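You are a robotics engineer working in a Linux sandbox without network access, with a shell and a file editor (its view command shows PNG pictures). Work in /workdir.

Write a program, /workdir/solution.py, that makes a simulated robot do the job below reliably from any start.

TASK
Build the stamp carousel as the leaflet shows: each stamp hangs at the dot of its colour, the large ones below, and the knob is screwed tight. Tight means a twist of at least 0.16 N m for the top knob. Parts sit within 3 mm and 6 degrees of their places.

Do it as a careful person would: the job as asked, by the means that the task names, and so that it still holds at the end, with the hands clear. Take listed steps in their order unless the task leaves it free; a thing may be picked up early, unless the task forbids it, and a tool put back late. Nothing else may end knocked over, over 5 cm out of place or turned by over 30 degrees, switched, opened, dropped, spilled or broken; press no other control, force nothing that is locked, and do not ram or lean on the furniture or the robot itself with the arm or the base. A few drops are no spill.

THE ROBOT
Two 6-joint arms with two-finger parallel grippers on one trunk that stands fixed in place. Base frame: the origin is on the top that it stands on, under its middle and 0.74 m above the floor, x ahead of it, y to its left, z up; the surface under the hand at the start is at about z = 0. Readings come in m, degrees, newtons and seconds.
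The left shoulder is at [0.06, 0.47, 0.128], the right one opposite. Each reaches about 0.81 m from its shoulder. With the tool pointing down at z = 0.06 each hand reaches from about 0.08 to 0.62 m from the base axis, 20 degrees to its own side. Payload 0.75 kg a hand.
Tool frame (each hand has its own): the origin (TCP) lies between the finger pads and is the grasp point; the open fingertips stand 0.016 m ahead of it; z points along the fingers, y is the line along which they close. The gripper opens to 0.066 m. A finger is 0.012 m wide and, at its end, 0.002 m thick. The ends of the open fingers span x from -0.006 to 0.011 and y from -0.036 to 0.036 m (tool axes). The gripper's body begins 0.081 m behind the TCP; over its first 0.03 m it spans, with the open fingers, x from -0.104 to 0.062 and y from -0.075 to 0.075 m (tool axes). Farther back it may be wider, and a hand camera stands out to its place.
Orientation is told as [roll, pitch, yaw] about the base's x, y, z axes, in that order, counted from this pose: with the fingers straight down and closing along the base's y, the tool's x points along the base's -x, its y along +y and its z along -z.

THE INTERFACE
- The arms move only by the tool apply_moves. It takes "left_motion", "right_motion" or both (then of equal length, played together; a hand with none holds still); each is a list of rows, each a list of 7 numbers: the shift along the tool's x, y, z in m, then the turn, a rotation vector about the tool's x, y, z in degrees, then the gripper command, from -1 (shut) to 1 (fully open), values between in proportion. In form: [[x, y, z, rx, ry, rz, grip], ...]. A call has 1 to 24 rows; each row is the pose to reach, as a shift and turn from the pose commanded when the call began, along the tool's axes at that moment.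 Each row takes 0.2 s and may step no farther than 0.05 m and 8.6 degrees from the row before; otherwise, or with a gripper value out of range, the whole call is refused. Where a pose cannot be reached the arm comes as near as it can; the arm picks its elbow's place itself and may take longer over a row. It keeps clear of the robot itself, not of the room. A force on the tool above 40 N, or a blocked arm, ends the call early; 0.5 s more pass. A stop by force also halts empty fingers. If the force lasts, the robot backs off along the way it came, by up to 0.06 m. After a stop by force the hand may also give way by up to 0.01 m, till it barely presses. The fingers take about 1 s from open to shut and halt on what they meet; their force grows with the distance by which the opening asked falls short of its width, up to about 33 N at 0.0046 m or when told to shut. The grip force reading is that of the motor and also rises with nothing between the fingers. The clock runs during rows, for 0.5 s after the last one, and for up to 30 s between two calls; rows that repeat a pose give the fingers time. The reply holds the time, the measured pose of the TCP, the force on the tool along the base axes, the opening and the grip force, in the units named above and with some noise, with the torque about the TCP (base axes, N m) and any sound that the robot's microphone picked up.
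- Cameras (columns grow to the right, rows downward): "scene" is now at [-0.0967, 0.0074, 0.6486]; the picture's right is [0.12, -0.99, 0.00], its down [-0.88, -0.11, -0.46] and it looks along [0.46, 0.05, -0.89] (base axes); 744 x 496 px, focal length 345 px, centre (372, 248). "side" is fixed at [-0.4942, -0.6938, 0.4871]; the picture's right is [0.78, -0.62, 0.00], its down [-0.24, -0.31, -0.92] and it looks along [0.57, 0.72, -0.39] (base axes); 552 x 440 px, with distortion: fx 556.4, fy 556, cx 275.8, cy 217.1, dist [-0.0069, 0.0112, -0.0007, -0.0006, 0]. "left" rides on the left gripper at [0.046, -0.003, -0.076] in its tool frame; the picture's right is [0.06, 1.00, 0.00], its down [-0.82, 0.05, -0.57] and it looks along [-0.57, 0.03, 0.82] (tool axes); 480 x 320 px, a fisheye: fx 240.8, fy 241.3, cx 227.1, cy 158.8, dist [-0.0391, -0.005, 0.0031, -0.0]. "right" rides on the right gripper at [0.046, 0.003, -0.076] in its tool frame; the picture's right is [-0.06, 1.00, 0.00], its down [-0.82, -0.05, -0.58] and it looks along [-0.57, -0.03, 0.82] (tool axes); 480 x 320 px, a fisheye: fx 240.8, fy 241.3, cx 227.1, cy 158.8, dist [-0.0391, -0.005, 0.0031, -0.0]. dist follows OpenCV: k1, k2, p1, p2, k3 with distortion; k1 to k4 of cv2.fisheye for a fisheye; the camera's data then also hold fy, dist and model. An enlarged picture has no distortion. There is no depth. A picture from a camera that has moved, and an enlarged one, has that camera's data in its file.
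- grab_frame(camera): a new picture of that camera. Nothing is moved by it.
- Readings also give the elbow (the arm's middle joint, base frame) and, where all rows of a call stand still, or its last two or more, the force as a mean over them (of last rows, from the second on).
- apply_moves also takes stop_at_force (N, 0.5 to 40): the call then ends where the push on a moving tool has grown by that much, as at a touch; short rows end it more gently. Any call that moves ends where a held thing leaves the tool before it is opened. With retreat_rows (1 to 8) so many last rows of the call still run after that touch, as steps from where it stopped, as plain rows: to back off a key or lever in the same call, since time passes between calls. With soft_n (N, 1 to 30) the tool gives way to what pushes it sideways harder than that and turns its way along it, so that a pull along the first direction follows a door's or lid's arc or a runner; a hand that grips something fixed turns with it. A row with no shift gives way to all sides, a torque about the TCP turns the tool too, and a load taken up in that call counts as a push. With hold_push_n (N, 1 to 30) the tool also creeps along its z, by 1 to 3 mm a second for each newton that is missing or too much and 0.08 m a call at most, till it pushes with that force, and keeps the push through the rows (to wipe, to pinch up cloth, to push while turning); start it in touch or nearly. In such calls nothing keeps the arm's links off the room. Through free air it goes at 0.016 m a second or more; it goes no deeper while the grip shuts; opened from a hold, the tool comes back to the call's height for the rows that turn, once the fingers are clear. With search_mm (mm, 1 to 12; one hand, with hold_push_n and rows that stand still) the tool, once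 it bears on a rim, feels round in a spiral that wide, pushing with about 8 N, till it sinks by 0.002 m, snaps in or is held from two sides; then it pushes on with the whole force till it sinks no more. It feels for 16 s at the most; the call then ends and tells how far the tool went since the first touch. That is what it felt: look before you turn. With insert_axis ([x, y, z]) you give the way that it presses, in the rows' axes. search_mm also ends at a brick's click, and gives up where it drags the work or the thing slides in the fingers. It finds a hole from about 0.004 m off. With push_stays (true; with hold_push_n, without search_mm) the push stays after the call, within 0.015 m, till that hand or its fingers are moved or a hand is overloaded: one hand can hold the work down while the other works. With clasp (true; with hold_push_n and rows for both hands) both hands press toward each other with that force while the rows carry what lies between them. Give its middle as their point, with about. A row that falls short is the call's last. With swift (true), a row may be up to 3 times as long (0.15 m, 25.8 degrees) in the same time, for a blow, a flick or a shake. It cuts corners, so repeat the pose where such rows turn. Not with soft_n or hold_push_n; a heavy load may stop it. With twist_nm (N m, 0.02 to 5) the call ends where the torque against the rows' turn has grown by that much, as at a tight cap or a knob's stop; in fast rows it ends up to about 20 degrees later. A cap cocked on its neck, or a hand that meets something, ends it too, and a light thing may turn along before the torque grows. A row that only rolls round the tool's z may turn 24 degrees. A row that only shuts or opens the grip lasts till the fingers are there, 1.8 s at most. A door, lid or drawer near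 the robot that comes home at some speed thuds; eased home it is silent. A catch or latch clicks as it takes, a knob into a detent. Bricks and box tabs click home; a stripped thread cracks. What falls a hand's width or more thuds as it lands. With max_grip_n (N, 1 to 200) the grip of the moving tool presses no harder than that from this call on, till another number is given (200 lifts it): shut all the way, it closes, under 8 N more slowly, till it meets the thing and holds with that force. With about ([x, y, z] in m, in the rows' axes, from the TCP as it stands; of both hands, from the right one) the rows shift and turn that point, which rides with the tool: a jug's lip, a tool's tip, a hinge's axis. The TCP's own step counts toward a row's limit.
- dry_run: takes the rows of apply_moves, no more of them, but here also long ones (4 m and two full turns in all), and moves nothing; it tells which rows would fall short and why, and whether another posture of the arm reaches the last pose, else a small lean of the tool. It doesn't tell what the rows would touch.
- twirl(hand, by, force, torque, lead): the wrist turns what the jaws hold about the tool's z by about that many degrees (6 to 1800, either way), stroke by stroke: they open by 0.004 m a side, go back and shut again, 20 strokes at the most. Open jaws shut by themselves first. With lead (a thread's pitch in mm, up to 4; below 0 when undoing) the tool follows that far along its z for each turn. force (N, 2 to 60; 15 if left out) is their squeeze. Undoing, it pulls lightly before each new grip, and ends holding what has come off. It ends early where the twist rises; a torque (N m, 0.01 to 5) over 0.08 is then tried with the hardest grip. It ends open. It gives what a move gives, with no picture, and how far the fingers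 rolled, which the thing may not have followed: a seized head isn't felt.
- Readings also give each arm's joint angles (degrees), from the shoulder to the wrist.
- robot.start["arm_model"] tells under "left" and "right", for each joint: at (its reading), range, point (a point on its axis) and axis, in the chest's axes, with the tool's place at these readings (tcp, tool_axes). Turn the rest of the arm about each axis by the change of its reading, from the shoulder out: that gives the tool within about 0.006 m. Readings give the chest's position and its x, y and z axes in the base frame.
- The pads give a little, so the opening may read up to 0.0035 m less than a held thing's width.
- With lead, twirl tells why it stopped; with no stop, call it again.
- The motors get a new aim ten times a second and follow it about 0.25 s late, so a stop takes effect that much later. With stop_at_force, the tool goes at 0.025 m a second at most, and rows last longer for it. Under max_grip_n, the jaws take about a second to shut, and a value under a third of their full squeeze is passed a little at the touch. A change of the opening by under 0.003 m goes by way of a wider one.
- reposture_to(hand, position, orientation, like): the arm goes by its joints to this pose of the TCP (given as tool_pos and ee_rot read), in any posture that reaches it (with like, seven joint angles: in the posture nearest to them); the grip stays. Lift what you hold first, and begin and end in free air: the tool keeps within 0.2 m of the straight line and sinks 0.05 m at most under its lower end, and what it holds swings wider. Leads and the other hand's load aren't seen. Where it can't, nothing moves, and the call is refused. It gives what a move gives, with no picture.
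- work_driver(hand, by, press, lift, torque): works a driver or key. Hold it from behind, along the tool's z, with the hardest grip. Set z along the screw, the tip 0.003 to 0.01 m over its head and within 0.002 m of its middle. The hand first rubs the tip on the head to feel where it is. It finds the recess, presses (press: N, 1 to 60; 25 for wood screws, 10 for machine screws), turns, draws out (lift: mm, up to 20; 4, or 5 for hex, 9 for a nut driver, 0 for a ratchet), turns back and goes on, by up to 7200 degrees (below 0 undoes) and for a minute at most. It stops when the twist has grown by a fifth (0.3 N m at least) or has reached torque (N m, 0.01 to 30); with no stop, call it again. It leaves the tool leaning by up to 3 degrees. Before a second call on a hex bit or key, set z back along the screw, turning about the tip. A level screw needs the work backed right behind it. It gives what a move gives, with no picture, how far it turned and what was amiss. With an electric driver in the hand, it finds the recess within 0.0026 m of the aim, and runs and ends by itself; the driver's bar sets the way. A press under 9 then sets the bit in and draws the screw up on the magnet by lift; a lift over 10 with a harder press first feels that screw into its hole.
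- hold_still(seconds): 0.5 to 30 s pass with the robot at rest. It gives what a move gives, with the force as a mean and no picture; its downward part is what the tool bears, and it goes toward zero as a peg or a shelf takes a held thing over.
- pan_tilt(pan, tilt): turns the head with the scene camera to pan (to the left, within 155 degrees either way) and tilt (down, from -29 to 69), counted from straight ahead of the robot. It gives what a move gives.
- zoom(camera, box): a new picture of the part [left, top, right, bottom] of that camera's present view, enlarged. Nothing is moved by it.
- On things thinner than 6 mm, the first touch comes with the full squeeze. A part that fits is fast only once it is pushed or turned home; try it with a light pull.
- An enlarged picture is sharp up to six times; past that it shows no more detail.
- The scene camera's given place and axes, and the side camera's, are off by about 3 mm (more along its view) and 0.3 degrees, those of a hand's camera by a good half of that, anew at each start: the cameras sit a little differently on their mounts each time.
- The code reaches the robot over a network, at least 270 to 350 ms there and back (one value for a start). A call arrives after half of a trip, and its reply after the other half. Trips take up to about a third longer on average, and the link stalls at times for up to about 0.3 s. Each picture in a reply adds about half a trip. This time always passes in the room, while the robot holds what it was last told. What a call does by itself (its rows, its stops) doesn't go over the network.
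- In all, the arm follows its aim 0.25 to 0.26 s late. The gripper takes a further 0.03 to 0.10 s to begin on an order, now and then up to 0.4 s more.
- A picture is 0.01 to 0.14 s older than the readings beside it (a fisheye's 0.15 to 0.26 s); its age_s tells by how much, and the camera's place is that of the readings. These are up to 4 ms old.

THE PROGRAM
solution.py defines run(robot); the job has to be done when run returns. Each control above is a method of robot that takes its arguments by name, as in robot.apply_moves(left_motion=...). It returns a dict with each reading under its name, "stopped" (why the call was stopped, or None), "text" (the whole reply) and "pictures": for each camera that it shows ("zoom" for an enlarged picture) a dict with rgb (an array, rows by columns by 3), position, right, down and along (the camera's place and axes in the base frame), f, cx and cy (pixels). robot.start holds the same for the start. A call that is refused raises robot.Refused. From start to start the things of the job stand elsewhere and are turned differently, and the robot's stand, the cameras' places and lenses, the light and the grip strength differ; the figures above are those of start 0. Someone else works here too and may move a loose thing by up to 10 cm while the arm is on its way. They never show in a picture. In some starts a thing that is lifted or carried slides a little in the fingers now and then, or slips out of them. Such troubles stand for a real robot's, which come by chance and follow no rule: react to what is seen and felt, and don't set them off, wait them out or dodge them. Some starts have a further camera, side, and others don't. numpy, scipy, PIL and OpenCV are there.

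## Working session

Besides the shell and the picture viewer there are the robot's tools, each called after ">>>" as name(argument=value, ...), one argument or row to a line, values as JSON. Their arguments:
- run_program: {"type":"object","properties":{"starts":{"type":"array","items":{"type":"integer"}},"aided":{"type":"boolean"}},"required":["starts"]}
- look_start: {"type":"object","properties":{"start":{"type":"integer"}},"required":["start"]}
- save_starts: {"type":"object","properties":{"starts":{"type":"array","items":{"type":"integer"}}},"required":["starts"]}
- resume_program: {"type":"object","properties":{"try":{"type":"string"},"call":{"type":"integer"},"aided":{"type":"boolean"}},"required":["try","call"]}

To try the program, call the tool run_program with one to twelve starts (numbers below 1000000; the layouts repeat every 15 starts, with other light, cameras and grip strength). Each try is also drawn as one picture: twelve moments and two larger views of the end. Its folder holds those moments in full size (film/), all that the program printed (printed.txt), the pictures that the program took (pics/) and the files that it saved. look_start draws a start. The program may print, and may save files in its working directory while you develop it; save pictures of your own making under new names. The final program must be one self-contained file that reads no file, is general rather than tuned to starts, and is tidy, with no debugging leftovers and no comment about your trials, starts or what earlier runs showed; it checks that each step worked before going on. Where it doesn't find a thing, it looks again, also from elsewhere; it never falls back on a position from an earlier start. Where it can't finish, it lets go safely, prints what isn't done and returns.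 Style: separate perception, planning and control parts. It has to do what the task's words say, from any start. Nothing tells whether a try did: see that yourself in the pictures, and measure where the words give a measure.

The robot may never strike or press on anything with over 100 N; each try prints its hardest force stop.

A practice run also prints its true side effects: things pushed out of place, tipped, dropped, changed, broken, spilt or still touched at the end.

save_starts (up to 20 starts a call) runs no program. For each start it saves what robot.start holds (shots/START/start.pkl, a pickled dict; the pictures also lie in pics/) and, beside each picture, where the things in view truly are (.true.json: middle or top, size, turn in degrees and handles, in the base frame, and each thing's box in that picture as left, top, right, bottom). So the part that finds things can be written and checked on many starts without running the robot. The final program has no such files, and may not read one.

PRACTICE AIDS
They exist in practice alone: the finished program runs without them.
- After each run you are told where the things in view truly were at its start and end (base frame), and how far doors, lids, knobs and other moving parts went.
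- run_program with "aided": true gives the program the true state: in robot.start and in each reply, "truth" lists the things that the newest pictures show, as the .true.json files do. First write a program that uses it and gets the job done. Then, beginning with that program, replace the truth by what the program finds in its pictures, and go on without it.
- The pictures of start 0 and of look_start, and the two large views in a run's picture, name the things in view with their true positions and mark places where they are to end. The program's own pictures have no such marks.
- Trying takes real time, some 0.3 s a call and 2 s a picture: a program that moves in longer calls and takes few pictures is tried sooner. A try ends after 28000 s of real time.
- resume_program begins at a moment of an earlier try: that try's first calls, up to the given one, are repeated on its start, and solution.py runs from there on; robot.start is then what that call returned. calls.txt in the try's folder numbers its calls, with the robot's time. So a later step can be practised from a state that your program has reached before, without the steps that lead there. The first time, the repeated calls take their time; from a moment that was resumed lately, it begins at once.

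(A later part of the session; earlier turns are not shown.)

```bash
cd /workdir && ls -la . src dev runs && wc -l src/*.py && cat mk && cat src/10_geometry.py src/20_chain.py
```

```text
.:
total 132
drwxr-xr-x 10 agent agent  4096 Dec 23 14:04 .
drwxr-xr-x 22 root  root   4096 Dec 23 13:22 ..
drwxr-xr-x  2 agent agent  4096 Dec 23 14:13 __pycache__
drwxr-xr-x  2 agent agent  4096 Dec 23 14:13 dev
-rwxr-xr-x  1 agent agent   108 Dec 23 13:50 mk
-rw-r--r--  1 agent agent   538 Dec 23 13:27 mont.py
drwxr-xr-x  3 agent agent  4096 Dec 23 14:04 old
drwxr-xr-x  2 agent agent  4096 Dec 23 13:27 pics
drwxr-xr-x 30 agent agent  4096 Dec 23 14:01 runs
drwxr-xr-x 17 agent agent  4096 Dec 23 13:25 shots
-rw-r--r--  1 agent agent 83827 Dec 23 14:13 solution.py
drwxr-xr-x  2 agent agent  4096 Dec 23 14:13 src
drwxr-xr-x  3 agent agent  4096 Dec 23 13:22 start0

dev:
total 172
drwxr-xr-x  2 agent agent  4096 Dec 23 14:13 .
drwxr-xr-x 10 agent agent  4096 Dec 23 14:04 ..
-rw-r--r--  1 agent agent   589 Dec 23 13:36 an1.py
-rw-r--r--  1 agent agent  1452 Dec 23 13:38 an2.py
-rw-r--r--  1 agent agent  4022 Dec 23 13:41 an3.py
-rw-r--r--  1 agent agent  1438 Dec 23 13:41 an4.py
-rw-r--r--  1 agent agent  1312 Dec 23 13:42 an5.py
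-rw-r--r--  1 agent agent  1661 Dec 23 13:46 an6.py
-rw-r--r--  1 agent agent   387 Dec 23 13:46 an7.py
-rw-r--r--  1 agent agent  1688 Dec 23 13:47 an8.py
-rw-r--r--  1 agent agent  1005 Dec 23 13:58 an9.py
-rw-r--r--  1 agent agent  2856 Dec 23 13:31 base.py
-rw-r--r--  1 agent agent 66224 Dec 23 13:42 cal.pkl
-rw-r--r--  1 agent agent   839 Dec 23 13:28 e1.py
-rw-r--r--  1 agent agent  1897 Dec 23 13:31 e2.py
-rw-r--r--  1 agent agent  2192 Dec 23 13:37 e3.py
-rw-r--r--  1 agent agent  1073 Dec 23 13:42 e4.py
-rw-r--r--  1 agent agent  3841 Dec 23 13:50 e5.py
-rw-r--r--  1 agent agent  1038 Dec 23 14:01 e6.py
-rw-r--r--  1 agent agent  7207 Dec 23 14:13 hook.py
-rw-r--r--  1 agent agent  1461 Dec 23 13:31 kin.py
-rw-r--r--  1 agent agent  2905 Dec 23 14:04 lib.py
-rw-r--r--  1 agent agent   220 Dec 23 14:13 resume.py
-rw-r--r--  1 agent agent   433 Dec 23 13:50 show.py
-rw-r--r--  1 agent agent  1071 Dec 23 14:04 t1.py
-rw-r--r--  1 agent agent   703 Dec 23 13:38 ut.py

runs:
total 120
drwxr-xr-x 30 agent agent 4096 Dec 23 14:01 .
drwxr-xr-x 10 agent agent 4096 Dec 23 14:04 ..
drwxr-xr-x  4 agent agent 4096 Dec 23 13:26 002_start0
drwxr-xr-x  4 agent agent 4096 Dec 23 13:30 003_start0
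drwxr-xr-x  4 agent agent 4096 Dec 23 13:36 004_start0
drwxr-xr-x  4 agent agent 4096 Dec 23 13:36 004_start1
drwxr-xr-x  4 agent agent 4096 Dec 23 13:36 004_start2
drwxr-xr-x  4 agent agent 4096 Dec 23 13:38 005_start0
drwxr-xr-x  4 agent agent 4096 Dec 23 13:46 006_start0
drwxr-xr-x  4 agent agent 4096 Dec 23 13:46 006_start1
drwxr-xr-x  4 agent agent 4096 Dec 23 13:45 006_start2
drwxr-xr-x  4 agent agent 4096 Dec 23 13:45 006_start3
drwxr-xr-x  4 agent agent 4096 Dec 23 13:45 006_start4
drwxr-xr-x  4 agent agent 4096 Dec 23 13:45 006_start6
drwxr-xr-x  4 agent agent 4096 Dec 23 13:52 007_start1
drwxr-xr-x  4 agent agent 4096 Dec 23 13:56 008_start0
drwxr-xr-x  4 agent agent 4096 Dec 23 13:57 008_start10
drwxr-xr-x  4 agent agent 4096 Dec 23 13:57 008_start12
drwxr-xr-x  4 agent agent 4096 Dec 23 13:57 008_start13
drwxr-xr-x  4 agent agent 4096 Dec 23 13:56 008_start14
drwxr-xr-x  4 agent agent 4096 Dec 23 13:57 008_start2
drwxr-xr-x  4 agent agent 4096 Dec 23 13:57 008_start3
drwxr-xr-x  4 agent agent 4096 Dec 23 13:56 008_start4
drwxr-xr-x  4 agent agent 4096 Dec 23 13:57 008_start5
drwxr-xr-x  4 agent agent 4096 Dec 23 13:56 008_start7
drwxr-xr-x  4 agent agent 4096 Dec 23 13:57 008_start8
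drwxr-xr-x  4 agent agent 4096 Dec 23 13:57 008_start9
drwxr-xr-x  4 agent agent 4096 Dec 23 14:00 009_start3
drwxr-xr-x  4 agent agent 4096 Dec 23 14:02 010_start0
drwxr-xr-x  4 agent agent 4096 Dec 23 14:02 010_start3

src:
total 108
drwxr-xr-x  2 agent agent  4096 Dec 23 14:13 .
drwxr-xr-x 10 agent agent  4096 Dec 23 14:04 ..
-rw-r--r--  1 agent agent  3600 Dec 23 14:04 10_geometry.py
-rw-r--r--  1 agent agent  2624 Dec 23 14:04 20_chain.py
-rw-r--r--  1 agent agent  9427 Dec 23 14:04 30_shapes.py
-rw-r--r--  1 agent agent  6470 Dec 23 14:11 35_parts.py
-rw-r--r--  1 agent agent 12408 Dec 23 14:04 40_views.py
-rw-r--r--  1 agent agent  6183 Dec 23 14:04 45_belief.py
-rw-r--r--  1 agent agent 13260 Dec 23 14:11 50_survey.py
-rw-r--r--  1 agent agent  8445 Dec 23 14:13 60_planning.py
-rw-r--r--  1 agent agent  5334 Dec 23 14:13 70_arm.py
-rw-r--r--  1 agent agent  8869 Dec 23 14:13 80_job.py
  135 src/10_geometry.py
   51 src/20_chain.py
  211 src/30_shapes.py
  137 src/35_parts.py
  249 src/40_views.py
  163 src/45_belief.py
  269 src/50_survey.py
  172 src/60_planning.py
  119 src/70_arm.py
  201 src/80_job.py
 1707 total
#!/bin/bash
cd /workdir; cat src/*.py $1 dev/hook.py > solution.py; python3 -m py_compile solution.py; date
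import itertools
from dataclasses import dataclass

import cv2
import numpy as np
from scipy.linalg import block_diag
from scipy.optimize import linear_sum_assignment
from scipy.spatial.transform import Rotation

# =============================================================================
# Geometry
# =============================================================================

MM = 1e-3
DEG = np.pi / 180
UP = np.array([0.0, 0.0, 1.0])
TOOL_DOWN = np.diag([-1.0, 1.0, -1.0])
norm = np.linalg.norm


def unit(v):
    v = np.asarray(v, float)
    return v / np.maximum(norm(v, axis=-1, keepdims=True), 1e-12)


def skew(v):
    return np.array([[0, -v[2], v[1]], [v[2], 0, -v[0]], [-v[1], v[0], 0]])


def turn(v):
    """Rotation matrix of a rotation vector."""
    angle = norm(v)
    if angle < 1e-12:
        return np.eye(3)
    k = skew(np.asarray(v) / angle)
    return np.eye(3) + np.sin(angle) * k + (1 - np.cos(angle)) * k @ k


def rotvec(R):
    return Rotation.from_matrix(R).as_rotvec()


def swing(a, b):
    """Rotation vector of the shortest turn that takes direction a to b."""
    c = np.cross(a, b)
    return unit(c) * np.arctan2(norm(c), np.dot(a, b))


def wrap(angle):
    return (angle + np.pi) % (2 * np.pi) - np.pi


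def heading(angle):
    return np.array([np.cos(angle), np.sin(angle), 0.0])


def bearing(v):
    return float(np.arctan2(v[1], v[0]))


def flat(v):
    return np.asarray(v) * [1, 1, 0]


def leaning(towards, lean):
    """Tool axes with level jaws and the fingers leaning from straight down to a bearing."""
    return turn(UP * towards) @ turn([0, -lean, 0]) @ TOOL_DOWN


def spread(shift, angle):
    """Covariance of a pose from standard deviations in mm and degrees."""
    return np.diag(np.r_[np.ones(3) * shift * MM, np.ones(3) * angle * DEG] ** 2)


class Pose:
    """A rigid placement: position p and axes R."""

    def __init__(self, p=(0, 0, 0), R=None):
        self.p = np.array(p, float)
        self.R = np.eye(3) if R is None else np.array(R, float)

    def __call__(self, points):
        return np.asarray(points) @ self.R.T + self.p

    def __matmul__(self, other):
        return Pose(self(other.p), self.R @ other.R)

    def __add__(self, shift):
        return Pose(self.p + shift, self.R)

    def inv(self):
        return Pose(-self.R.T @ self.p, self.R.T)

    def moved(self, step):
        """This pose after a shift and a turn about its origin, both in outer axes."""
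        return Pose(self.p + step[:3], turn(step[3:]) @ self.R)

    def step_to(self, other):
        return np.r_[other.p - self.p, rotvec(other.R @ self.R.T)]

    def turned(self, v, about):
        R = turn(v)
        return Pose(about + R @ (self.p - about), R @ self.R)

    def towards(self, other, pitch, angle):
        """Even steps along the straight way to another pose, that one included."""
        step = self.step_to(other)
        count = int(max(norm(step[:3]) / pitch, norm(step[3:]) / angle)) + 1
        return [self.moved(step * (k + 1) / count) for k in range(count)]

    @property
    def axis(self):
        return self.R[:, 2]

    @property
    def tilt(self):
        return float(np.arccos(np.clip(self.R[2, 2], -1, 1)))

    @property
    def yaw(self):
        return bearing(self.R[:, 0])


def carry_twist(origin, to):
    """Matrix that restates a small shift and turn about one point as one about another."""
    A = np.eye(6)
    A[:3, 3:] = -skew(np.asarray(to) - origin)
    return A


def turn_twist(R):
    """Matrix that restates a small shift and turn in outer axes."""
    return block_diag(R, R)


class Chain:
    """Kinematics of one arm: waist, shoulder, elbow, forearm roll, wrist bend and wrist roll."""

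    def __init__(self, start, hand):
        model = start["arm_model"][hand]
        shoulder, elbow, wrist = (np.array(model["point"][k]) for k in (1, 3, 5))
        self.shoulder = shoulder + start["chest position"]
        self.upper, self.fore = norm(elbow - shoulder), norm(wrist - elbow)
        self.hand = norm(model["tcp"] - wrist)
        ahead = np.cross(model["axis"][1], UP)
        self.crook = (np.arctan2((elbow - shoulder) @ ahead, (elbow - shoulder)[2])
                      - model["at"][1] * DEG)
        self.limits = np.array(model["range"])[[0, 1, 3, 4, 5, 6]] * DEG

    def links(self, q):
        """The tool's pose, and each joint's axis with a point on it."""
        waist = turn(UP * q[0])
        elbow = self.shoulder + self.upper * waist @ turn([0, q[1] + self.crook, 0])[:, 2]
        fore = waist @ turn([0, q[1] + q[2], 0]) @ turn(UP * q[3])
        wrist = elbow + self.fore * fore[:, 2]
        R = fore @ turn([0, q[4], 0]) @ turn(UP * q[5])
        axes = np.array([UP, waist[:, 1], waist[:, 1], fore[:, 2], fore[:, 1], R[:, 2]])
        points = np.array([self.shoulder, self.shoulder, elbow, wrist, wrist, wrist])
        return Pose(wrist + self.hand * R[:, 2], R), axes, points

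    def pose(self, q):
        return self.links(q)[0]

    def jacobian(self, q):
        pose, axes, points = self.links(q)
        return np.vstack([np.cross(axes, pose.p - points).T, axes.T])

    def joints(self, pose):
        """Joint angles for a pose, with the elbow up and the wrist bent forwards."""
        d = pose.p - self.hand * pose.axis - self.shoulder
        a, b, c = self.upper, self.fore, norm(d)
        lift = np.arccos(np.clip((a * a + c * c - b * b) / (2 * a * c), -1, 1))
        bend = np.arccos(np.clip((c * c - a * a - b * b) / (2 * a * b), -1, 1))
        q = [bearing(d), np.arctan2(norm(d[:2]), d[2]) - lift - self.crook, bend + self.crook]
        W = (turn(UP * q[0]) @ turn([0, q[1] + q[2], 0])).T @ pose.R
        return np.array([*q, np.arctan2(W[1, 2], W[0, 2]), np.arccos(np.clip(W[2, 2], -1, 1)),
                         np.arctan2(W[2, 1], -W[2, 0])])

    def loads(self, q):
        """Roughly the torque of the arm's own weight on each joint, in N m."""
        pose, axes, points = self.links(q)
        weights = [(6.0, points[2], 1), (8.0, points[3], 2), (3.4, pose.p, 5)]
        return np.array([sum(axes[j] @ np.cross(at - points[j], -w * UP)
                             for w, at, last in weights if j <= last) for j in range(6)])
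```

```bash
cd /workdir && cat src/30_shapes.py src/35_parts.py
```

```text
# =============================================================================
# Perception: shapes and the edges that they show
# =============================================================================


def beyond(*excess):
    """Distance from a solid, given how far points lie outside it in square directions."""
    excess = np.array(excess)
    return norm(np.maximum(excess, 0), axis=0) + np.minimum(excess.max(0), 0)


def cylinder_gap(points, radius, low, high):
    return beyond(np.hypot(points[:, 0], points[:, 1]) - radius,
                  np.maximum(low - points[:, 2], points[:, 2] - high))


class Piece:
    """A piece of a shape; by default it shows, hides and fills nothing."""

    skin = np.zeros((0, 3))

    def edges(self, eye):
        """Points of the outline as seen from eye, and the outline's direction at them."""
        return np.zeros((2, 0, 3))

    def hides(self, points, eye):
        """Which points lie behind this piece."""
        return np.zeros(len(points), bool)

    def gap(self, points):
        """How far points are from this piece."""
        return np.full(len(points), np.inf)


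class Lathe(Piece):
    """A convex turned solid about z, from its (radius, height) profile in mm, bottom to top."""

    def __init__(self, profile, pitch=1.2):
        self.r, self.z = np.array(profile, float).T * MM
        self.pitch = pitch * MM
        levels = np.linspace(self.z[0], self.z[-1], 2 + int(np.ptp(self.z) / (15 * MM)))
        self.skin = np.vstack([ring(self.r.max() / MM, z / MM, pitch=8).points for z in levels])

    def gap(self, points):
        return cylinder_gap(points, self.r.max(), self.z[0], self.z[-1])

    def edges(self, eye):
        r = np.r_[0, self.r, 0]
        z = np.r_[self.z[0], self.z, self.z[-1]]
        nr, nz = np.diff(z), -np.diff(r)
        reach = np.maximum(nr * np.hypot(eye[0], eye[1]), 1e-12)
        half = np.arccos(np.clip((nr * r[:-1] + nz * (z[:-1] - eye[2])) / reach, -1, 1))
        r, z, half = np.repeat(self.r, 2), np.repeat(self.z, 2), np.repeat(half, 2)[1:-1]
        along = np.r_[0, np.cumsum(norm([np.diff(r), np.diff(z), r[1:] * np.diff(half)], axis=0))]
        count = max(4, int(along[-1] / self.pitch))
        at = (np.arange(count) + 0.5) * along[-1] / count
        at = at[np.sin(np.interp(at, along, half)) > 1e-6]

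        def trace(s, side):
            angle = bearing(eye) + side * np.interp(s, along, half)
            radius = np.interp(s, along, r)
            return np.c_[radius * np.cos(angle), radius * np.sin(angle), np.interp(s, along, z)]

        points = [trace(at, side) for side in (1, -1)]
        ways = [side * (trace(at + 1e-4, side) - trace(at - 1e-4, side)) for side in (1, -1)]
        return np.vstack(points), unit(np.vstack(ways))

    def hides(self, points, eye, margin=0.4 * MM):
        d = eye - points
        dz = np.where(np.abs(d[:, 2]) < 1e-9, 1e-9, d[:, 2])
        a, b = (self.z[0] - points[:, 2]) / dz, (self.z[-1] - points[:, 2]) / dz
        first, last = np.maximum(np.minimum(a, b), 0), np.minimum(np.maximum(a, b), 1)
        nearest = -(points[:, :2] * d[:, :2]).sum(1) / np.maximum((d[:, :2] ** 2).sum(1), 1e-12)
        tries = [nearest] + [(z - points[:, 2]) / dz for z in self.z]
        q = points + np.clip(tries, first, np.maximum(first, last))[..., None] * d
        inside = np.hypot(q[..., 0], q[..., 1]) < np.interp(q[..., 2], self.z, self.r) + margin
        return inside.any(0) & (last > first + 1e-4)


class Curve(Piece):
    """A fixed edge, such as a printed dot or the mouth of a bore, seen from its +z side."""

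    def __init__(self, points, ways):
        self.points, self.ways = points, unit(ways)

    def edges(self, eye):
        if unit(eye - self.points[0])[2] < 0.08:
            return self.points[:0], self.ways[:0]
        return self.points, self.ways


def ring(radius, z, centre=(0, 0), pitch=1.2):
    angle = np.linspace(0, 2 * np.pi, max(12, int(2 * np.pi * radius / pitch)), endpoint=False)
    c, s = np.cos(angle), np.sin(angle)
    return Curve(np.c_[centre[0] + radius * c, centre[1] + radius * s, 0 * c + z] * MM,
                 np.c_[-s, c, 0 * c])


def polyline(corners, pitch=1.2):
    """Evenly spaced points and directions along corners given in mm."""
    points, ways = [], []
    for a, b in itertools.pairwise(np.array(corners, float)):
        count = max(1, round(norm(b - a) / pitch))
        points += [a + (b - a) * (k + 0.5) / count for k in range(count)]
        ways += [b - a] * count
    return np.array(points) * MM, unit(ways)


class Plate(Piece):
    """The slotted disc of a wheel."""

    def __init__(self, radius, slots, seat, thick, half_slot, flare, half_mouth):
        self.radius, self.slots, self.seat = radius * MM, slots, seat * MM
        self.thick, self.half_slot = thick * MM, half_slot * MM
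        mouth = np.sqrt(radius ** 2 - half_mouth ** 2)
        corners = [(mouth, -half_mouth), (radius - flare, -half_slot)]
        corners += [(seat - half_slot * np.sin(a), -half_slot * np.cos(a))
                    for a in np.linspace(0, np.pi, 11)]
        corners += [(radius - flare, half_slot)]
        start = np.arcsin(half_mouth / radius)
        corners += [(radius * np.cos(a), radius * np.sin(a))
                    for a in np.linspace(start, 2 * np.pi / slots - start, 25)]
        points, ways = polyline([(x, y, thick) for x, y in corners], 1.6)
        turns = [turn(UP * 2 * np.pi * k / slots) for k in range(slots)]
        self.points = np.vstack([points @ R.T for R in turns])
        self.ways = np.vstack([ways @ R.T for R in turns])
        self.skin = np.vstack([ring(r, 0, pitch=10).points for r in np.arange(radius, 15, -12)])

    def gap(self, points):
        return cylinder_gap(points, self.radius, 0, self.thick)

    def edges(self, eye):
        """The upper edge where the side wall is out of sight, and both edges where it shows."""
        facing = (np.cross(self.ways, UP) * unit(eye - self.points)).sum(1)
        lower = self.points - UP * self.thick
        upper_seen = (facing < 0) | (facing > 0.35)
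        lower_seen = (facing >= 0) & ~self.hides(lower, eye)
        return (np.vstack([self.points[upper_seen], lower[lower_seen]]),
                np.vstack([self.ways[upper_seen], self.ways[lower_seen]]))

    def hides(self, points, eye):
        d = eye - points
        hidden = np.zeros(len(points), bool)
        for z in (0, self.thick):
            t = (z - points[:, 2]) / np.where(np.abs(d[:, 2]) < 1e-9, 1e-9, d[:, 2])
            q = points + t[:, None] * d
            r = np.hypot(q[:, 0], q[:, 1])
            angle = wrap(np.arctan2(q[:, 1], q[:, 0]) * self.slots) / self.slots
            in_slot = np.hypot(np.minimum(r * np.cos(angle) - self.seat, 0),
                               r * np.sin(angle)) < self.half_slot
            near_mouth = (r > self.radius - 6 * MM) & (np.abs(r * np.sin(angle)) < 7 * MM)
            hidden |= (t > 1e-4) & (t < 1) & (r < self.radius) & ~in_slot & ~near_mouth
        return hidden


class Box(Piece):
    """A block between two corners given in mm."""

    def __init__(self, low, high):
        self.low, self.high = np.minimum(low, high) * MM, np.maximum(low, high) * MM
        ticks = [np.linspace(a, b, 2 + int((b - a) / (16 * MM)))
                 for a, b in zip(self.low, self.high)]
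        lattice = np.array(list(itertools.product(*ticks)))
        self.skin = lattice[self.gap(lattice) > -1e-6]

    def gap(self, points):
        return beyond(*np.maximum(self.low - points, points - self.high).T)

    def hides(self, points, eye):
        a, b = ((side - points) / (eye - points + 1e-12) for side in (self.low, self.high))
        return np.maximum(np.minimum(a, b).max(1), 1e-3) < np.minimum(np.maximum(a, b).min(1), 1)


class Shape:
    """A rigid thing made of named pieces that hide one another."""

    def __init__(self, **pieces):
        self.pieces = pieces
        self.skin = np.vstack([piece.skin for piece in pieces.values()])
        self.middle = (self.skin.min(0) + self.skin.max(0)) / 2
        self.size = norm(self.skin - self.middle, axis=1).max()

    def gap(self, points):
        return np.min([piece.gap(points) for piece in self.pieces.values()], axis=0)

    def edges(self, eye):
        """Visible edge points, their directions and the names of their pieces."""
        found = [(name, *piece.edges(eye)) for name, piece in self.pieces.items()]
        points = np.vstack([f[1] for f in found])
        ways = np.vstack([f[2] for f in found])
        names = np.concatenate([np.full(len(f[1]), f[0], object) for f in found])
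        seen = np.ones(len(points), bool)
        for name, piece in self.pieces.items():
            seen &= (names == name) | ~piece.hides(points, eye)
        return points[seen], ways[seen], names[seen]

    def hides(self, points, eye):
        return np.any([piece.hides(points, eye) for piece in self.pieces.values()], axis=0)


def gaps(points, solids, horizon=0.04):
    """How far each point is from the nearest of some (shape, pose), up to the horizon."""
    least = np.full(len(points), horizon)
    for shape, pose in solids:
        apart = points - pose(shape.middle)
        near = np.einsum("ij,ij->i", apart, apart) < (shape.size + horizon) ** 2
        if near.any():
            least[near] = np.minimum(least[near], shape.gap(pose.inv()(points[near])))
    return least


def dome(radius, z, flat_radius, top):
    return [(flat_radius + (radius - flat_radius) * np.cos(a), z + (top - z) * np.sin(a))
            for a in np.linspace(0, np.pi / 2, 5)]


def stamp_shape(head, base):
    return Shape(head=Lathe([(head - 0.5, 33.5), (head, 34), *dome(head, 48.2, head - 4.2, 52.3),
                             (0.1, 53)]),
                 neck=Lathe([(4, 14.2), (4, 33.5)]),
                 base=Lathe([(base, 3), (base, 11.3), (base - 1.2, 12.6), (4, 14.2)]),
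                 sole=Lathe([(base - 1, 0), (base - 1, 3)]))


def sleeve_shape(length):
    return Shape(tube=Lathe([(9.4, 0), (9.9, 0.5), (9.9, length - 0.5), (9.4, length)]),
                 bore=ring(5.15, length))


def wheel_shape(radius, slots, seat, dot_circle, dot):
    dots = {f"dot{k}": ring(dot, 4, dot_circle * heading(2 * np.pi * k / slots), 1.6)
            for k in range(slots)}
    return Shape(plate=Plate(radius, slots, seat, 4, 4.55, 5.3, 6.75),
                 hub=Lathe([(9.75, 4), (9.75, 20)]), bore=ring(5.15, 20), **dots)


def leaflet_shape():
    lines = [[(x, -208, 0), (x, 208, 0)] for x in (1, 99.5, 186, 268, 302)]
    lines += [[(1, y, 0), (302, y, 0)] for y in (-212.5, 212.5)] + [[(8, 0, 0), (268, 0, 0)]]
    points, ways = zip(*(polyline(line, 6) for line in lines))
    return Shape(sheet=Box((-5, -212, -40), (303, 212, -1)),
                 lines=Curve(np.vstack(points), np.vstack(ways)))


def hand_shape(width):
    """The gripper at an opening, in the tool's frame."""
    pieces = dict(rail=Box((-30, -75, -115), (30, 75, -72)),
                  wrist=Box((-35, -35, -200), (35, 35, -115)),
                  camera=Box((30, -22, -120), (62, 22, -70)),
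                  bracket=Box((-75, -23, -140), (-30, 23, -112)),
                  bracket_end=Box((-104, -23, -135), (-75, 23, -96)))
    for side, (tip, root) in itertools.product((1, -1), itertools.pairwise(range(0, 90, 11))):
        pieces[f"finger {side} {tip}"] = Box(
            (-0.36 * root, side * (width / 2 / MM + 0.1 * tip), 16 - root),
            (7.5 + 0.2 * root, side * (width / 2 / MM + 0.44 * root), 16 - tip))
    return Shape(**pieces)


def upright(*yaws):
    return [Pose(R=turn(UP * yaw * DEG)) for yaw in yaws or (0,)]


def lying(height, dip, span=360):
    """Stances of a round part on its side, its origin at height mm, its top end dip degrees down."""
    return [yaw @ Pose(UP * height * MM, turn([0, (90 + dip) * DEG, 0]))
            for yaw in upright(*range(0, span, 12))]


PAINTS = {"red": (0.82, 0.22, 0.2), "orange": (1.0, 0.55, 0.2), "yellow": (1.0, 0.86, 0.24),
          "green": (0.27, 0.6, 0.25), "teal": (0.25, 0.78, 0.76), "blue": (0.22, 0.38, 0.8),
          "purple": (0.52, 0.31, 0.71), "pink": (0.98, 0.6, 0.74), "white": (1.0, 1.0, 1.0),
          "brass": (0.66, 0.47, 0.19), "silver": (0.67, 0.59, 0.47), "wood": (0.92, 0.76, 0.48)}


@dataclass(eq=False)
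class Kind:
    """What the leaflet tells of a sort of part. Lengths in mm, leans of the fingers in degrees."""

    name: str
    shape: Shape
    stances: list
    toppled: list = ()
    colours: tuple = (None,)
    grip_height: float = 0
    grip_width: float = 0
    leans: tuple = ()
    seat: float = 0


LARGE_STAMP = Kind("large stamp", stamp_shape(11.4, 16), upright(), lying(17.3, 7.1),
                   ("red", "orange", "yellow", "green", "teal", "blue", "purple", "pink"),
                   43.5, 22.8, (10, 0, -12))
SMALL_STAMP = Kind("small stamp", stamp_shape(8.4, 10), upright(), lying(10.5, 2.5),
                   ("white", "red", "yellow", "green", "blue"), 43.5, 16.8, (10, 0, -12))
SHORT_SLEEVE = Kind("short sleeve", sleeve_shape(48), upright(), lying(9.9, 0, 180), ("brass",),
                    38, 19.8, (32,), 22)
LONG_SLEEVE = Kind("long sleeve", sleeve_shape(58), upright(), lying(9.9, 0, 180), ("silver",),
                   44, 19.8, (28,), 90)
LARGE_WHEEL = Kind("large wheel", wheel_shape(82, 8, 66.75, 46.2, 7.55), upright(*range(0, 45, 3)),
                   grip_height=14, grip_width=19.5, leans=(25, 20), seat=70)
SMALL_WHEEL = Kind("small wheel", wheel_shape(50, 5, 37.75, 23.2, 5.55), upright(*range(0, 72, 6)),
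                   grip_height=14, grip_width=19.5, leans=(20,), seat=148)
KNOB = Kind("knob",
            Shape(stem=Lathe([(8.4, 0), (8.9, 0.5), (8.9, 13.4)]),
                  cap=Lathe([(9.4, 13.4), (13.8, 17.5), *dome(13.8, 26.1, 10.6, 30.4), (0.1, 31)])),
            upright(), lying(13.8, 0) + lying(8.6, -15.6), ("brass",), 24.5, 27.6, (0,), 168)
FOOT = Kind("foot",
            Shape(disc=Lathe([(62, 0), (62, 7.6), (60.5, 9.1), (40, 14), (16, 18)], 3),
                  collar=Lathe([(16, 18), (14, 22)], 2),
                  post=Lathe([(5, 22), (5, 168), (4, 169)], 2),
                  thread=Lathe([(4, 169), (4, 180), (3, 181)], 0.6),
                  tip=ring(3, 181, pitch=0.6)),
            upright())
LEAFLET = Kind("leaflet", leaflet_shape(),
               [yaw @ Pose(R=turn([0, -59.5 * DEG, 0])) for yaw in upright(*range(-14, 15, 2))])
POST_TOP = 181 * MM
BOARD_TOP = 8 * MM
HEAD_BOTTOM = 33.5 * MM
MAST = [(Shape(base=Lathe([(53, 0), (53, 50)]), joint=Lathe([(48, 50), (48, 108)])), Pose()),
        (Shape(pole=Lathe([(22, 0), (22, 400)])), Pose([0, 0, 0.1], turn([0, -16 * DEG, 0])))]


class Fingers:
    """Both fingers at an opening, in the tool's frame, as their hand's camera sees them."""

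    CORNERS = np.array([(-22.3, 5.79, -42), (-1.42, -0.05, 15.67), (6.07, 0, 15.71),
                        (8.36, 1.45, 16), (16, 18.26, -22)])
    middle, size = np.zeros(3), 0.2

    def __init__(self, width):
        self.sides = [(self.CORNERS + [0, width / 2 / MM, 0]) * [1, side, 1] for side in (1, -1)]

    def edges(self, eye):
        lines = [polyline(part, 1.5) for c in self.sides for part in (c[:3], c[3:])]
        points = np.vstack([line[0] for line in lines])
        return points, np.vstack([line[1] for line in lines]), np.full(len(points), "finger")

    def hides(self, points, eye):
        hidden = np.zeros(len(points), bool)
        for corners in self.sides:
            c = corners * MM - eye
            walls = unit(np.cross(c[[0, 1, 3]], c[[1, 2, 4]]))
            walls *= np.sign(walls @ (c[0] + c[4]))[:, None]
            hidden |= (unit(points - eye) @ walls.T > -0.012).all(1)
        return hidden & ((np.abs(points[:, 1]) > self.sides[0][2, 1] * MM - 2 * MM)
                         | (points[:, 2] > 0.01) | (points[:, 0] < 0))
```

```bash
cd /workdir && cat src/40_views.py src/45_belief.py
```

```text
# =============================================================================
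# Perception: pictures, and fitting shapes to their edges
# =============================================================================


class View:
    """A picture with its lens, and the camera's pose (x right, y down, z ahead)."""

    def __init__(self, picture, camera=None):
        self.camera = camera
        self.rgb = np.ascontiguousarray(picture["rgb"], np.uint8)
        self.size = np.array(self.rgb.shape[1::-1])
        self.focal = np.array([picture["f"], picture.get("fy", picture["f"])])
        self.centre = np.array([picture["cx"], picture["cy"]])
        self.fisheye = picture["dist"] if picture.get("model") == "fisheye" else None
        axes = np.c_[picture["right"], picture["down"], picture["along"]]
        self.pose = Pose(picture["position"], Rotation.from_matrix(axes).as_matrix())
        self._tones = self._ridges = None

    def project(self, points):
        """Array coordinates (column, row) of points."""
        q = (np.asarray(points) - self.pose.p) @ self.pose.R
        if self.fisheye is None:
            plane = q[..., :2] / np.maximum(q[..., 2:], 1e-4)
        else:
            angle = np.arctan2(norm(q[..., :2], axis=-1, keepdims=True), q[..., 2:])
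            plane = unit(q[..., :2]) * angle * np.polyval([*self.fisheye[::-1], 1], angle ** 2)
        return plane * self.focal + self.centre - 0.5

    def rays(self, pixels):
        plane = (np.asarray(pixels, float) + 0.5 - self.centre) / self.focal
        if self.fisheye is not None:
            bent = angle = norm(plane, axis=-1, keepdims=True)
            for _ in range(6):
                angle = bent / np.polyval([*self.fisheye[::-1], 1], angle ** 2)
            plane = unit(plane) * np.tan(np.minimum(angle, 1.5))
        return unit(np.concatenate([plane, np.ones_like(plane[..., :1])], -1)) @ self.pose.R.T

    def on_level(self, pixels, z):
        rays = self.rays(pixels)
        return self.pose.p + rays * (z - self.pose.p[2]) / rays[..., 2:]

    def shows(self, pixels, border=3):
        return ((pixels > border) & (pixels < self.size - 1 - border)).all(-1)

    def paint(self, centre, radius):
        """The median colour of a round patch, against the camera's white."""
        ticks = np.linspace(-1, 1, 9)
        disc = np.array([(a, b, 0) for a in ticks for b in ticks if a * a + b * b <= 1])
        pixels = self.project(centre + radius * disc @ self.pose.R.T)
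        return np.median(sample(self.rgb, pixels), axis=0) / self.camera.white

    @property
    def tones(self):
        """The picture in Lab, with colour weighted up against shading."""
        if self._tones is None:
            lab = cv2.cvtColor(self.rgb.astype(np.float32) / 255, cv2.COLOR_RGB2Lab)
            self._tones = cv2.GaussianBlur(lab * np.float32([1, 1.4, 1.4]), (0, 0), 0.8)
        return self._tones

    @property
    def ridges(self):
        """Thin edges as a field of doubled angles, of nearly equal weight, weak or strong."""
        if self._ridges is None:
            soft = cv2.GaussianBlur(self.tones, (0, 0), 0.8)
            gx, gy = (cv2.Sobel(soft, cv2.CV_32F, *d, scale=1 / 8) for d in ((1, 0), (0, 1)))
            xx, xy, yy = (gx * gx).sum(2), (gx * gy).sum(2), (gy * gy).sum(2)
            power = xx + yy
            angle = 0.5 * np.arctan2(2 * xy, xx - yy)
            u, v = np.meshgrid(*(np.arange(n, dtype=np.float32) for n in self.size))
            beside = [cv2.remap(power, u + k * np.cos(angle), v + k * np.sin(angle),
                                cv2.INTER_LINEAR) for k in (-1, 1, -3, 3)]
            crest = (power >= beside[0]) & (power >= beside[1])
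            weight = crest / (power + beside[2] + beside[3] + 0.4)
            self._ridges = np.dstack([(xx - yy) * weight, 2 * xy * weight]).astype(np.float32)
        return self._ridges


def sample(image, pixels):
    """Image values at an array of (column, row) positions."""
    pixels = np.asarray(pixels, np.float32)
    grid = pixels.reshape(len(pixels), -1, 2)
    values = cv2.remap(image, grid, None, cv2.INTER_LINEAR, borderMode=cv2.BORDER_REPLICATE)
    return values.reshape(pixels.shape[:-1] + image.shape[2:])


def colour_gap(seen, name):
    """How unlike a named paint a colour is, allowing for shade and for some sheen."""
    seen, paint = ((c - np.mean(c)) / max(np.max(c), 0.05) for c in (seen, np.array(PAINTS[name])))
    strength = np.clip(seen @ paint / max(paint @ paint, 1e-9), 0.7, 1.15)
    return norm(seen - strength * paint)


class Outline:
    """The edges that things should show in a view: points, pixels and normals in the picture.

    Things and screens are (shape, pose); screens only hide.
    """

    def __init__(self, view, things, screens=()):
        points, ways, names, owners = [], [], [], []
        for k, (shape, pose) in enumerate(things):
            p, w, n = shape.edges(pose.inv()(view.pose.p))
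            points.append(pose(p))
            ways.append(w @ pose.R.T)
            names.append(n)
            owners.append(np.full(len(p), k))
        points, ways, owners = np.vstack(points), np.vstack(ways), np.concatenate(owners)
        keep = np.flatnonzero(view.shows(view.project(points)))
        for k, (shape, pose) in enumerate([*things, *screens]):
            others = keep[owners[keep] != k]
            if len(others):
                back = pose.inv()
                keep = np.setdiff1d(keep, others[shape.hides(back(points[others]),
                                                             back(view.pose.p))])
        self.points, self.owners = points[keep], owners[keep]
        self.names = np.concatenate(names)[keep]
        self.pixels = view.project(self.points)
        self.ways = unit(view.project(self.points + 1e-4 * ways[keep]) - self.pixels)
        self.normals = self.ways[:, ::-1] * [-1, 1]

    def __len__(self):
        return len(self.points)

    def best_shifts(self, view, reach, blur, count):
        """The shifts in pixels, within reach, that lay this outline best on the edges."""
        field = cv2.GaussianBlur(view.ridges, (0, 0), blur)
        stride = max(1, int(blur * 0.8))
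        n = int(reach / stride) + 1
        pad = n * stride
        field = cv2.copyMakeBorder(field, pad, pad, pad, pad, cv2.BORDER_CONSTANT)
        score = np.zeros((2 * n + 1, 2 * n + 1), np.float32)
        every = max(1, len(self) // 400)
        for (u, v), (nx, ny) in zip(np.rint(self.pixels[::every]).astype(int),
                                    self.normals[::every]):
            window = field[v:v + 2 * pad + 1:stride, u:u + 2 * pad + 1:stride]
            score += np.maximum(window @ np.float32([nx * nx - ny * ny, 2 * nx * ny]), 0)
        shifts = np.dstack(np.meshgrid(*[np.arange(-n, n + 1) * stride] * 2))
        score *= np.maximum(1 - 0.2 * (norm(shifts, axis=2) / pad) ** 2, 0)
        peaks = score >= cv2.dilate(score, np.ones((5, 5)))
        order = np.argsort(-score[peaks])[:count]
        return shifts[peaks][order[score[peaks][order] >= 0.7 * score.max()]]

    def offsets(self, view, reach):
        """For each point the distance along its normal to the likeliest edge, and its weight."""
        steps = np.arange(-int(reach) - 3, int(reach) + 4)
        across = self.pixels[:, None] + steps[:, None] * self.normals[:, None]
        lanes = [sample(view.tones, across + k * self.ways[:, None]) for k in (-1.3, 0, 1.3)]
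        mean = sum(lanes) / 3
        slope = norm(mean[:, 2:] - mean[:, :-2], axis=2) / 2
        askew = norm(lanes[2] - lanes[0], axis=2)[:, 2:-2] / 2.6
        left, mid, right = slope[:, :-2], slope[:, 1:-1], slope[:, 2:]
        bend = np.maximum(2 * mid - left - right, 1e-6)
        place = steps[2:-2] + np.clip(0.5 * (right - left) / bend, -0.5, 0.5)
        crest = (mid >= left) & (mid >= right) & (askew < 0.5 * mid + 0.1)
        sure = crest * mid ** 2 / (mid ** 2 + 0.7) * bend / (bend + 0.15)
        best = np.argmax(sure * mid ** 0.25 * np.exp(-(place / reach) ** 2), axis=1)
        rows = np.arange(len(best))
        return place[rows, best], sure[rows, best]


class Fit:
    """A pose found from edges: its covariance, and the share of the outline that was seen."""

    def __init__(self, guess, cov, step=(0,) * 6, info=None, outline=None, hits=None):
        self.guess, self.step, self.pose = guess, np.array(step), guess.moved(np.array(step))
        self.cov, self.info, self.outline, self.hits = cov, info, outline, hits
        self.support = 0.0 if hits is None else float(hits.sum())
        self.share = self.support / len(hits) if self.support else 0.0

    def share_of(self, name):
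        if self.hits is None or not (self.outline.names == name).any():
            return 0.0
        return float(self.hits[self.outline.names == name].mean())


def pixel_slopes(view, points, origin):
    """How the pixels of points move with a shift and a turn about origin: (n, 2, 6)."""
    base = view.project(points)
    by_shift = np.stack([(view.project(points + 1e-5 * e) - base) / 1e-5 for e in np.eye(3)], 2)
    return np.concatenate([by_shift, np.cross((points - origin)[:, None], by_shift)], 2)


def fit_pose(view, things, guess, cov, screens=(), tries=3):
    """Finds the pose of a frame from the edges of things that are fixed in it.

    guess and cov are what is known beforehand; things are placed in that frame, screens outside.
    """
    prior = np.linalg.inv(cov)

    def outline_at(step):
        pose = guess.moved(step)
        return Outline(view, [(shape, pose @ local) for shape, local in things], screens)

    def settle(step, reach):
        while True:
            outline = outline_at(step)
            if len(outline) < 10:
                return Fit(guess, cov)
            offset, sure = outline.offsets(view, reach)
            rows = np.einsum("ni,nij->nj", outline.normals,
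                             pixel_slopes(view, outline.points, guess.p + step[:3]))
            change = np.zeros(6)
            for width in (0.7 * reach, 0.45 * reach, 0.3 * reach, 0.3 * reach):
                miss = offset - rows @ change
                weight = sure / (1 + (miss / width) ** 2) ** 2
                info = (rows.T * weight) @ rows / max(1, weight.sum() / 25) / (0.4 * reach) ** 2
                change += np.linalg.solve(info + prior, info_times(rows, weight, miss, reach)
                                          - prior @ (step + change))
            step = step + change
            if reach <= 2:
                hits = (np.abs(offset - rows @ change) < 1.3) * np.minimum(1, 2 * sure)
                return Fit(guess, np.linalg.inv(info + prior), step, info, outline, hits)
            reach = max(2, reach * 0.72)

    def info_times(rows, weight, miss, reach):
        return rows.T @ (weight * miss) / max(1, weight.sum() / 25) / (0.4 * reach) ** 2

    outline = outline_at(np.zeros(6))
    if len(outline) < 10:
        return Fit(guess, cov)
    slopes = pixel_slopes(view, outline.points, guess.p)
    whole = slopes.mean(0)
    doubt = whole @ cov @ whole.T + np.eye(2)
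    gain = cov @ whole.T @ np.linalg.inv(doubt)
    rows = np.einsum("ni,nij->nj", outline.normals, slopes)
    warp = np.sqrt(np.einsum("ni,ij,nj->n", rows, cov - gain @ whole @ cov, rows).mean())
    reach = min(3 * np.sqrt(np.linalg.eigvalsh(doubt)[-1]), 160)
    best, best_merit = Fit(guess, cov), 0
    for shift in outline.best_shifts(view, reach, np.clip(0.7 * warp, 1.5, 4), tries):
        fit = settle(gain @ shift, np.clip(3 * warp, 5, 16))
        merit = fit.support / (1 + fit.step @ prior @ fit.step / 100)
        if merit > best_merit:
            best, best_merit = fit, merit
    return best


def box_round(view, points, margin, aspect):
    """The box of a whole picture that shows points with margin metres round them."""
    points = np.atleast_2d(points)
    pixels = view.project(points) + 0.5
    pad = margin * view.focal[0] / norm(points - view.pose.p, axis=1, keepdims=True)
    low, high = (np.clip(p, 0, view.size) for p in ((pixels - pad).min(0), (pixels + pad).max(0)))
    half = np.array([aspect, 1]) * np.clip(((high - low) / [aspect, 1]).max() / 2,
                                           view.size[1] / 12, view.size[1] / 2)
    middle = np.clip((low + high) / 2, half, view.size - half)
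    return [int(round(x)) for x in (*(middle - half), *(middle + half))]


# =============================================================================
# Perception: one joint estimate of where cameras, hands and parts truly are
# =============================================================================


class Belief:
    """A Kalman filter over the small errors of all frames."""

    def __init__(self):
        self.cov = np.zeros((0, 0))
        self.frames = []

    def enrol(self, frame, cov):
        """Adds a frame; where its errors stand in the state."""
        self.frames.append(frame)
        self.cov = block_diag(self.cov, cov)
        return slice(len(self.cov) - len(cov), len(self.cov))

    def correct(self, slopes, step, before, after):
        """Shares out a measured step whose covariance went from before to after."""
        gain = self.cov @ slopes.T @ np.linalg.inv(before)
        self.cov -= gain @ (before - after) @ gain.T
        self.cov = (self.cov + self.cov.T) / 2
        for frame in self.frames:
            frame.absorb(gain[frame.span] @ step)


class Anchor:
    """A frame that is taken as exactly known."""

    def __init__(self, belief, pose):
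        self.belief, self.pose = belief, pose

    @property
    def reading(self):
        return self.pose

    def note(self, reading):
        self.pose = reading

    def slopes(self, origin):
        return np.zeros((6, len(self.belief.cov)))


class Frame:
    """A pose in a parent frame, known to within a covariance."""

    def __init__(self, parent, local, cov):
        self.belief, self.parent, self.local = parent.belief, parent, local
        self.span = self.belief.enrol(self, cov)

    @property
    def pose(self):
        return self.parent.pose @ self.local

    def slopes(self, origin):
        """How this frame shifts, and turns about origin, with the errors of the whole state."""
        slopes = self.parent.slopes(origin)
        slopes[:, self.span] += carry_twist(self.pose.p, origin) @ turn_twist(self.parent.pose.R)
        return slopes

    def absorb(self, step):
        self.local = self.local.moved(step)

    def loosen(self, cov):
        """Adds doubt, given in the base's axes."""
        back = turn_twist(self.parent.pose.R.T)
        self.belief.cov[self.span, self.span] += back @ cov @ back.T

    def place(self, parent, local, cov):
        """Starts afresh at a pose."""
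        self.parent, self.local = parent, local
        self.belief.cov[self.span] = self.belief.cov[:, self.span] = 0
        self.loosen(cov)

    def attach(self, parent):
        """Stays where it is, and moves with another parent from now on."""
        pose = self.pose
        change = np.eye(len(self.belief.cov))
        change[self.span] = turn_twist(parent.pose.R.T) @ (self.slopes(pose.p)
                                                           - parent.slopes(pose.p))
        self.belief.cov = change @ self.belief.cov @ change.T
        self.parent, self.local = parent, parent.pose.inv() @ pose


class Tool:
    """Where a hand truly is, given the motors' angles q.

    Its errors: six joint offsets, and a passing one (play in the gears) that fades as it travels.
    """

    PASSING = spread(0.8, 0.25)

    def __init__(self, belief, start, hand):
        self.belief, self.hand, self.chain = belief, hand, Chain(start, hand)
        self.offsets, self.passing = np.zeros((2, 6))
        doubt = np.diag((np.array([0.8, 0.8, 0.8, 2, 2, 2.5]) * DEG) ** 2)
        self.span = belief.enrol(self, block_diag(doubt, self.PASSING))
        self.reading = self.q = self.width = None
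        self.read(start)

    def read(self, reply):
        angles = Rotation.from_euler("xyz", reply[f"{self.hand}_ee_rot"], degrees=True)
        self.note(Pose(reply[f"{self.hand}_tool_pos"], angles.as_matrix() @ TOOL_DOWN))
        self.width = reply[f"{self.hand}_width"]

    def note(self, reading):
        step = (self.reading or reading).step_to(reading)
        self.reading, self.q = reading, self.chain.joints(reading)
        kept = np.exp(-(norm(step[:3]) + 0.1 * norm(step[3:]) + 3 * MM) / 0.08)
        span, cov = slice(self.span.start + 6, self.span.stop), self.belief.cov
        self.passing *= kept
        cov[span] *= kept
        cov[:, span] *= kept
        cov[span, span] += (1 - kept ** 2) * self.PASSING

    @property
    def pose(self):
        return self.pose_at(self.q)

    def pose_at(self, q):
        return self.chain.pose(q + self.offsets).moved(self.passing)

    def joints(self, pose):
        return self.chain.joints(pose.moved(-self.passing)) - self.offsets

    def slopes(self, origin):
        slopes = np.zeros((6, len(self.belief.cov)))
        slopes[:, self.span] = np.c_[self.chain.jacobian(self.q + self.offsets), np.eye(6)]
        return carry_twist(self.pose.p, origin) @ slopes

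    def absorb(self, step):
        self.offsets += step[:6]
        self.passing += step[6:]


class Camera(Frame):
    """A camera on the head or on a hand, which sits a little differently from what is told."""

    def __init__(self, robot, name, carrier, cov):
        self.robot, self.name = robot, name
        self.lens = View(robot.start["pictures"][name], self)
        self.told_mount = carrier.reading.inv() @ self.lens.pose
        super().__init__(carrier, self.told_mount, cov)
        pixels = self.lens.rgb[::4, ::4].reshape(-1, 3)
        pixels = pixels[pixels.max(1) < 250]
        self.white = np.median(pixels[pixels.min(1) >= np.percentile(pixels.min(1), 85)], axis=0)

    def view(self, points=None, margin=0.0):
        """A new picture; with points, one enlarged to show them and margin metres round them."""
        if points is None:
            picture = self.robot.grab_frame(camera=self.name)["pictures"][self.name]
        else:
            self.lens.pose = self.pose
            aspect = self.lens.size[0] / self.lens.size[1] if self.lens.fisheye is None else 1
            box = box_round(self.lens, points, margin, aspect)
            picture = self.robot.zoom(camera=self.name, box=box)["pictures"]["zoom"]
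        view = View(picture, self)
        self.parent.note(view.pose @ self.told_mount.inv())
        view.pose = self.pose
        return view
```

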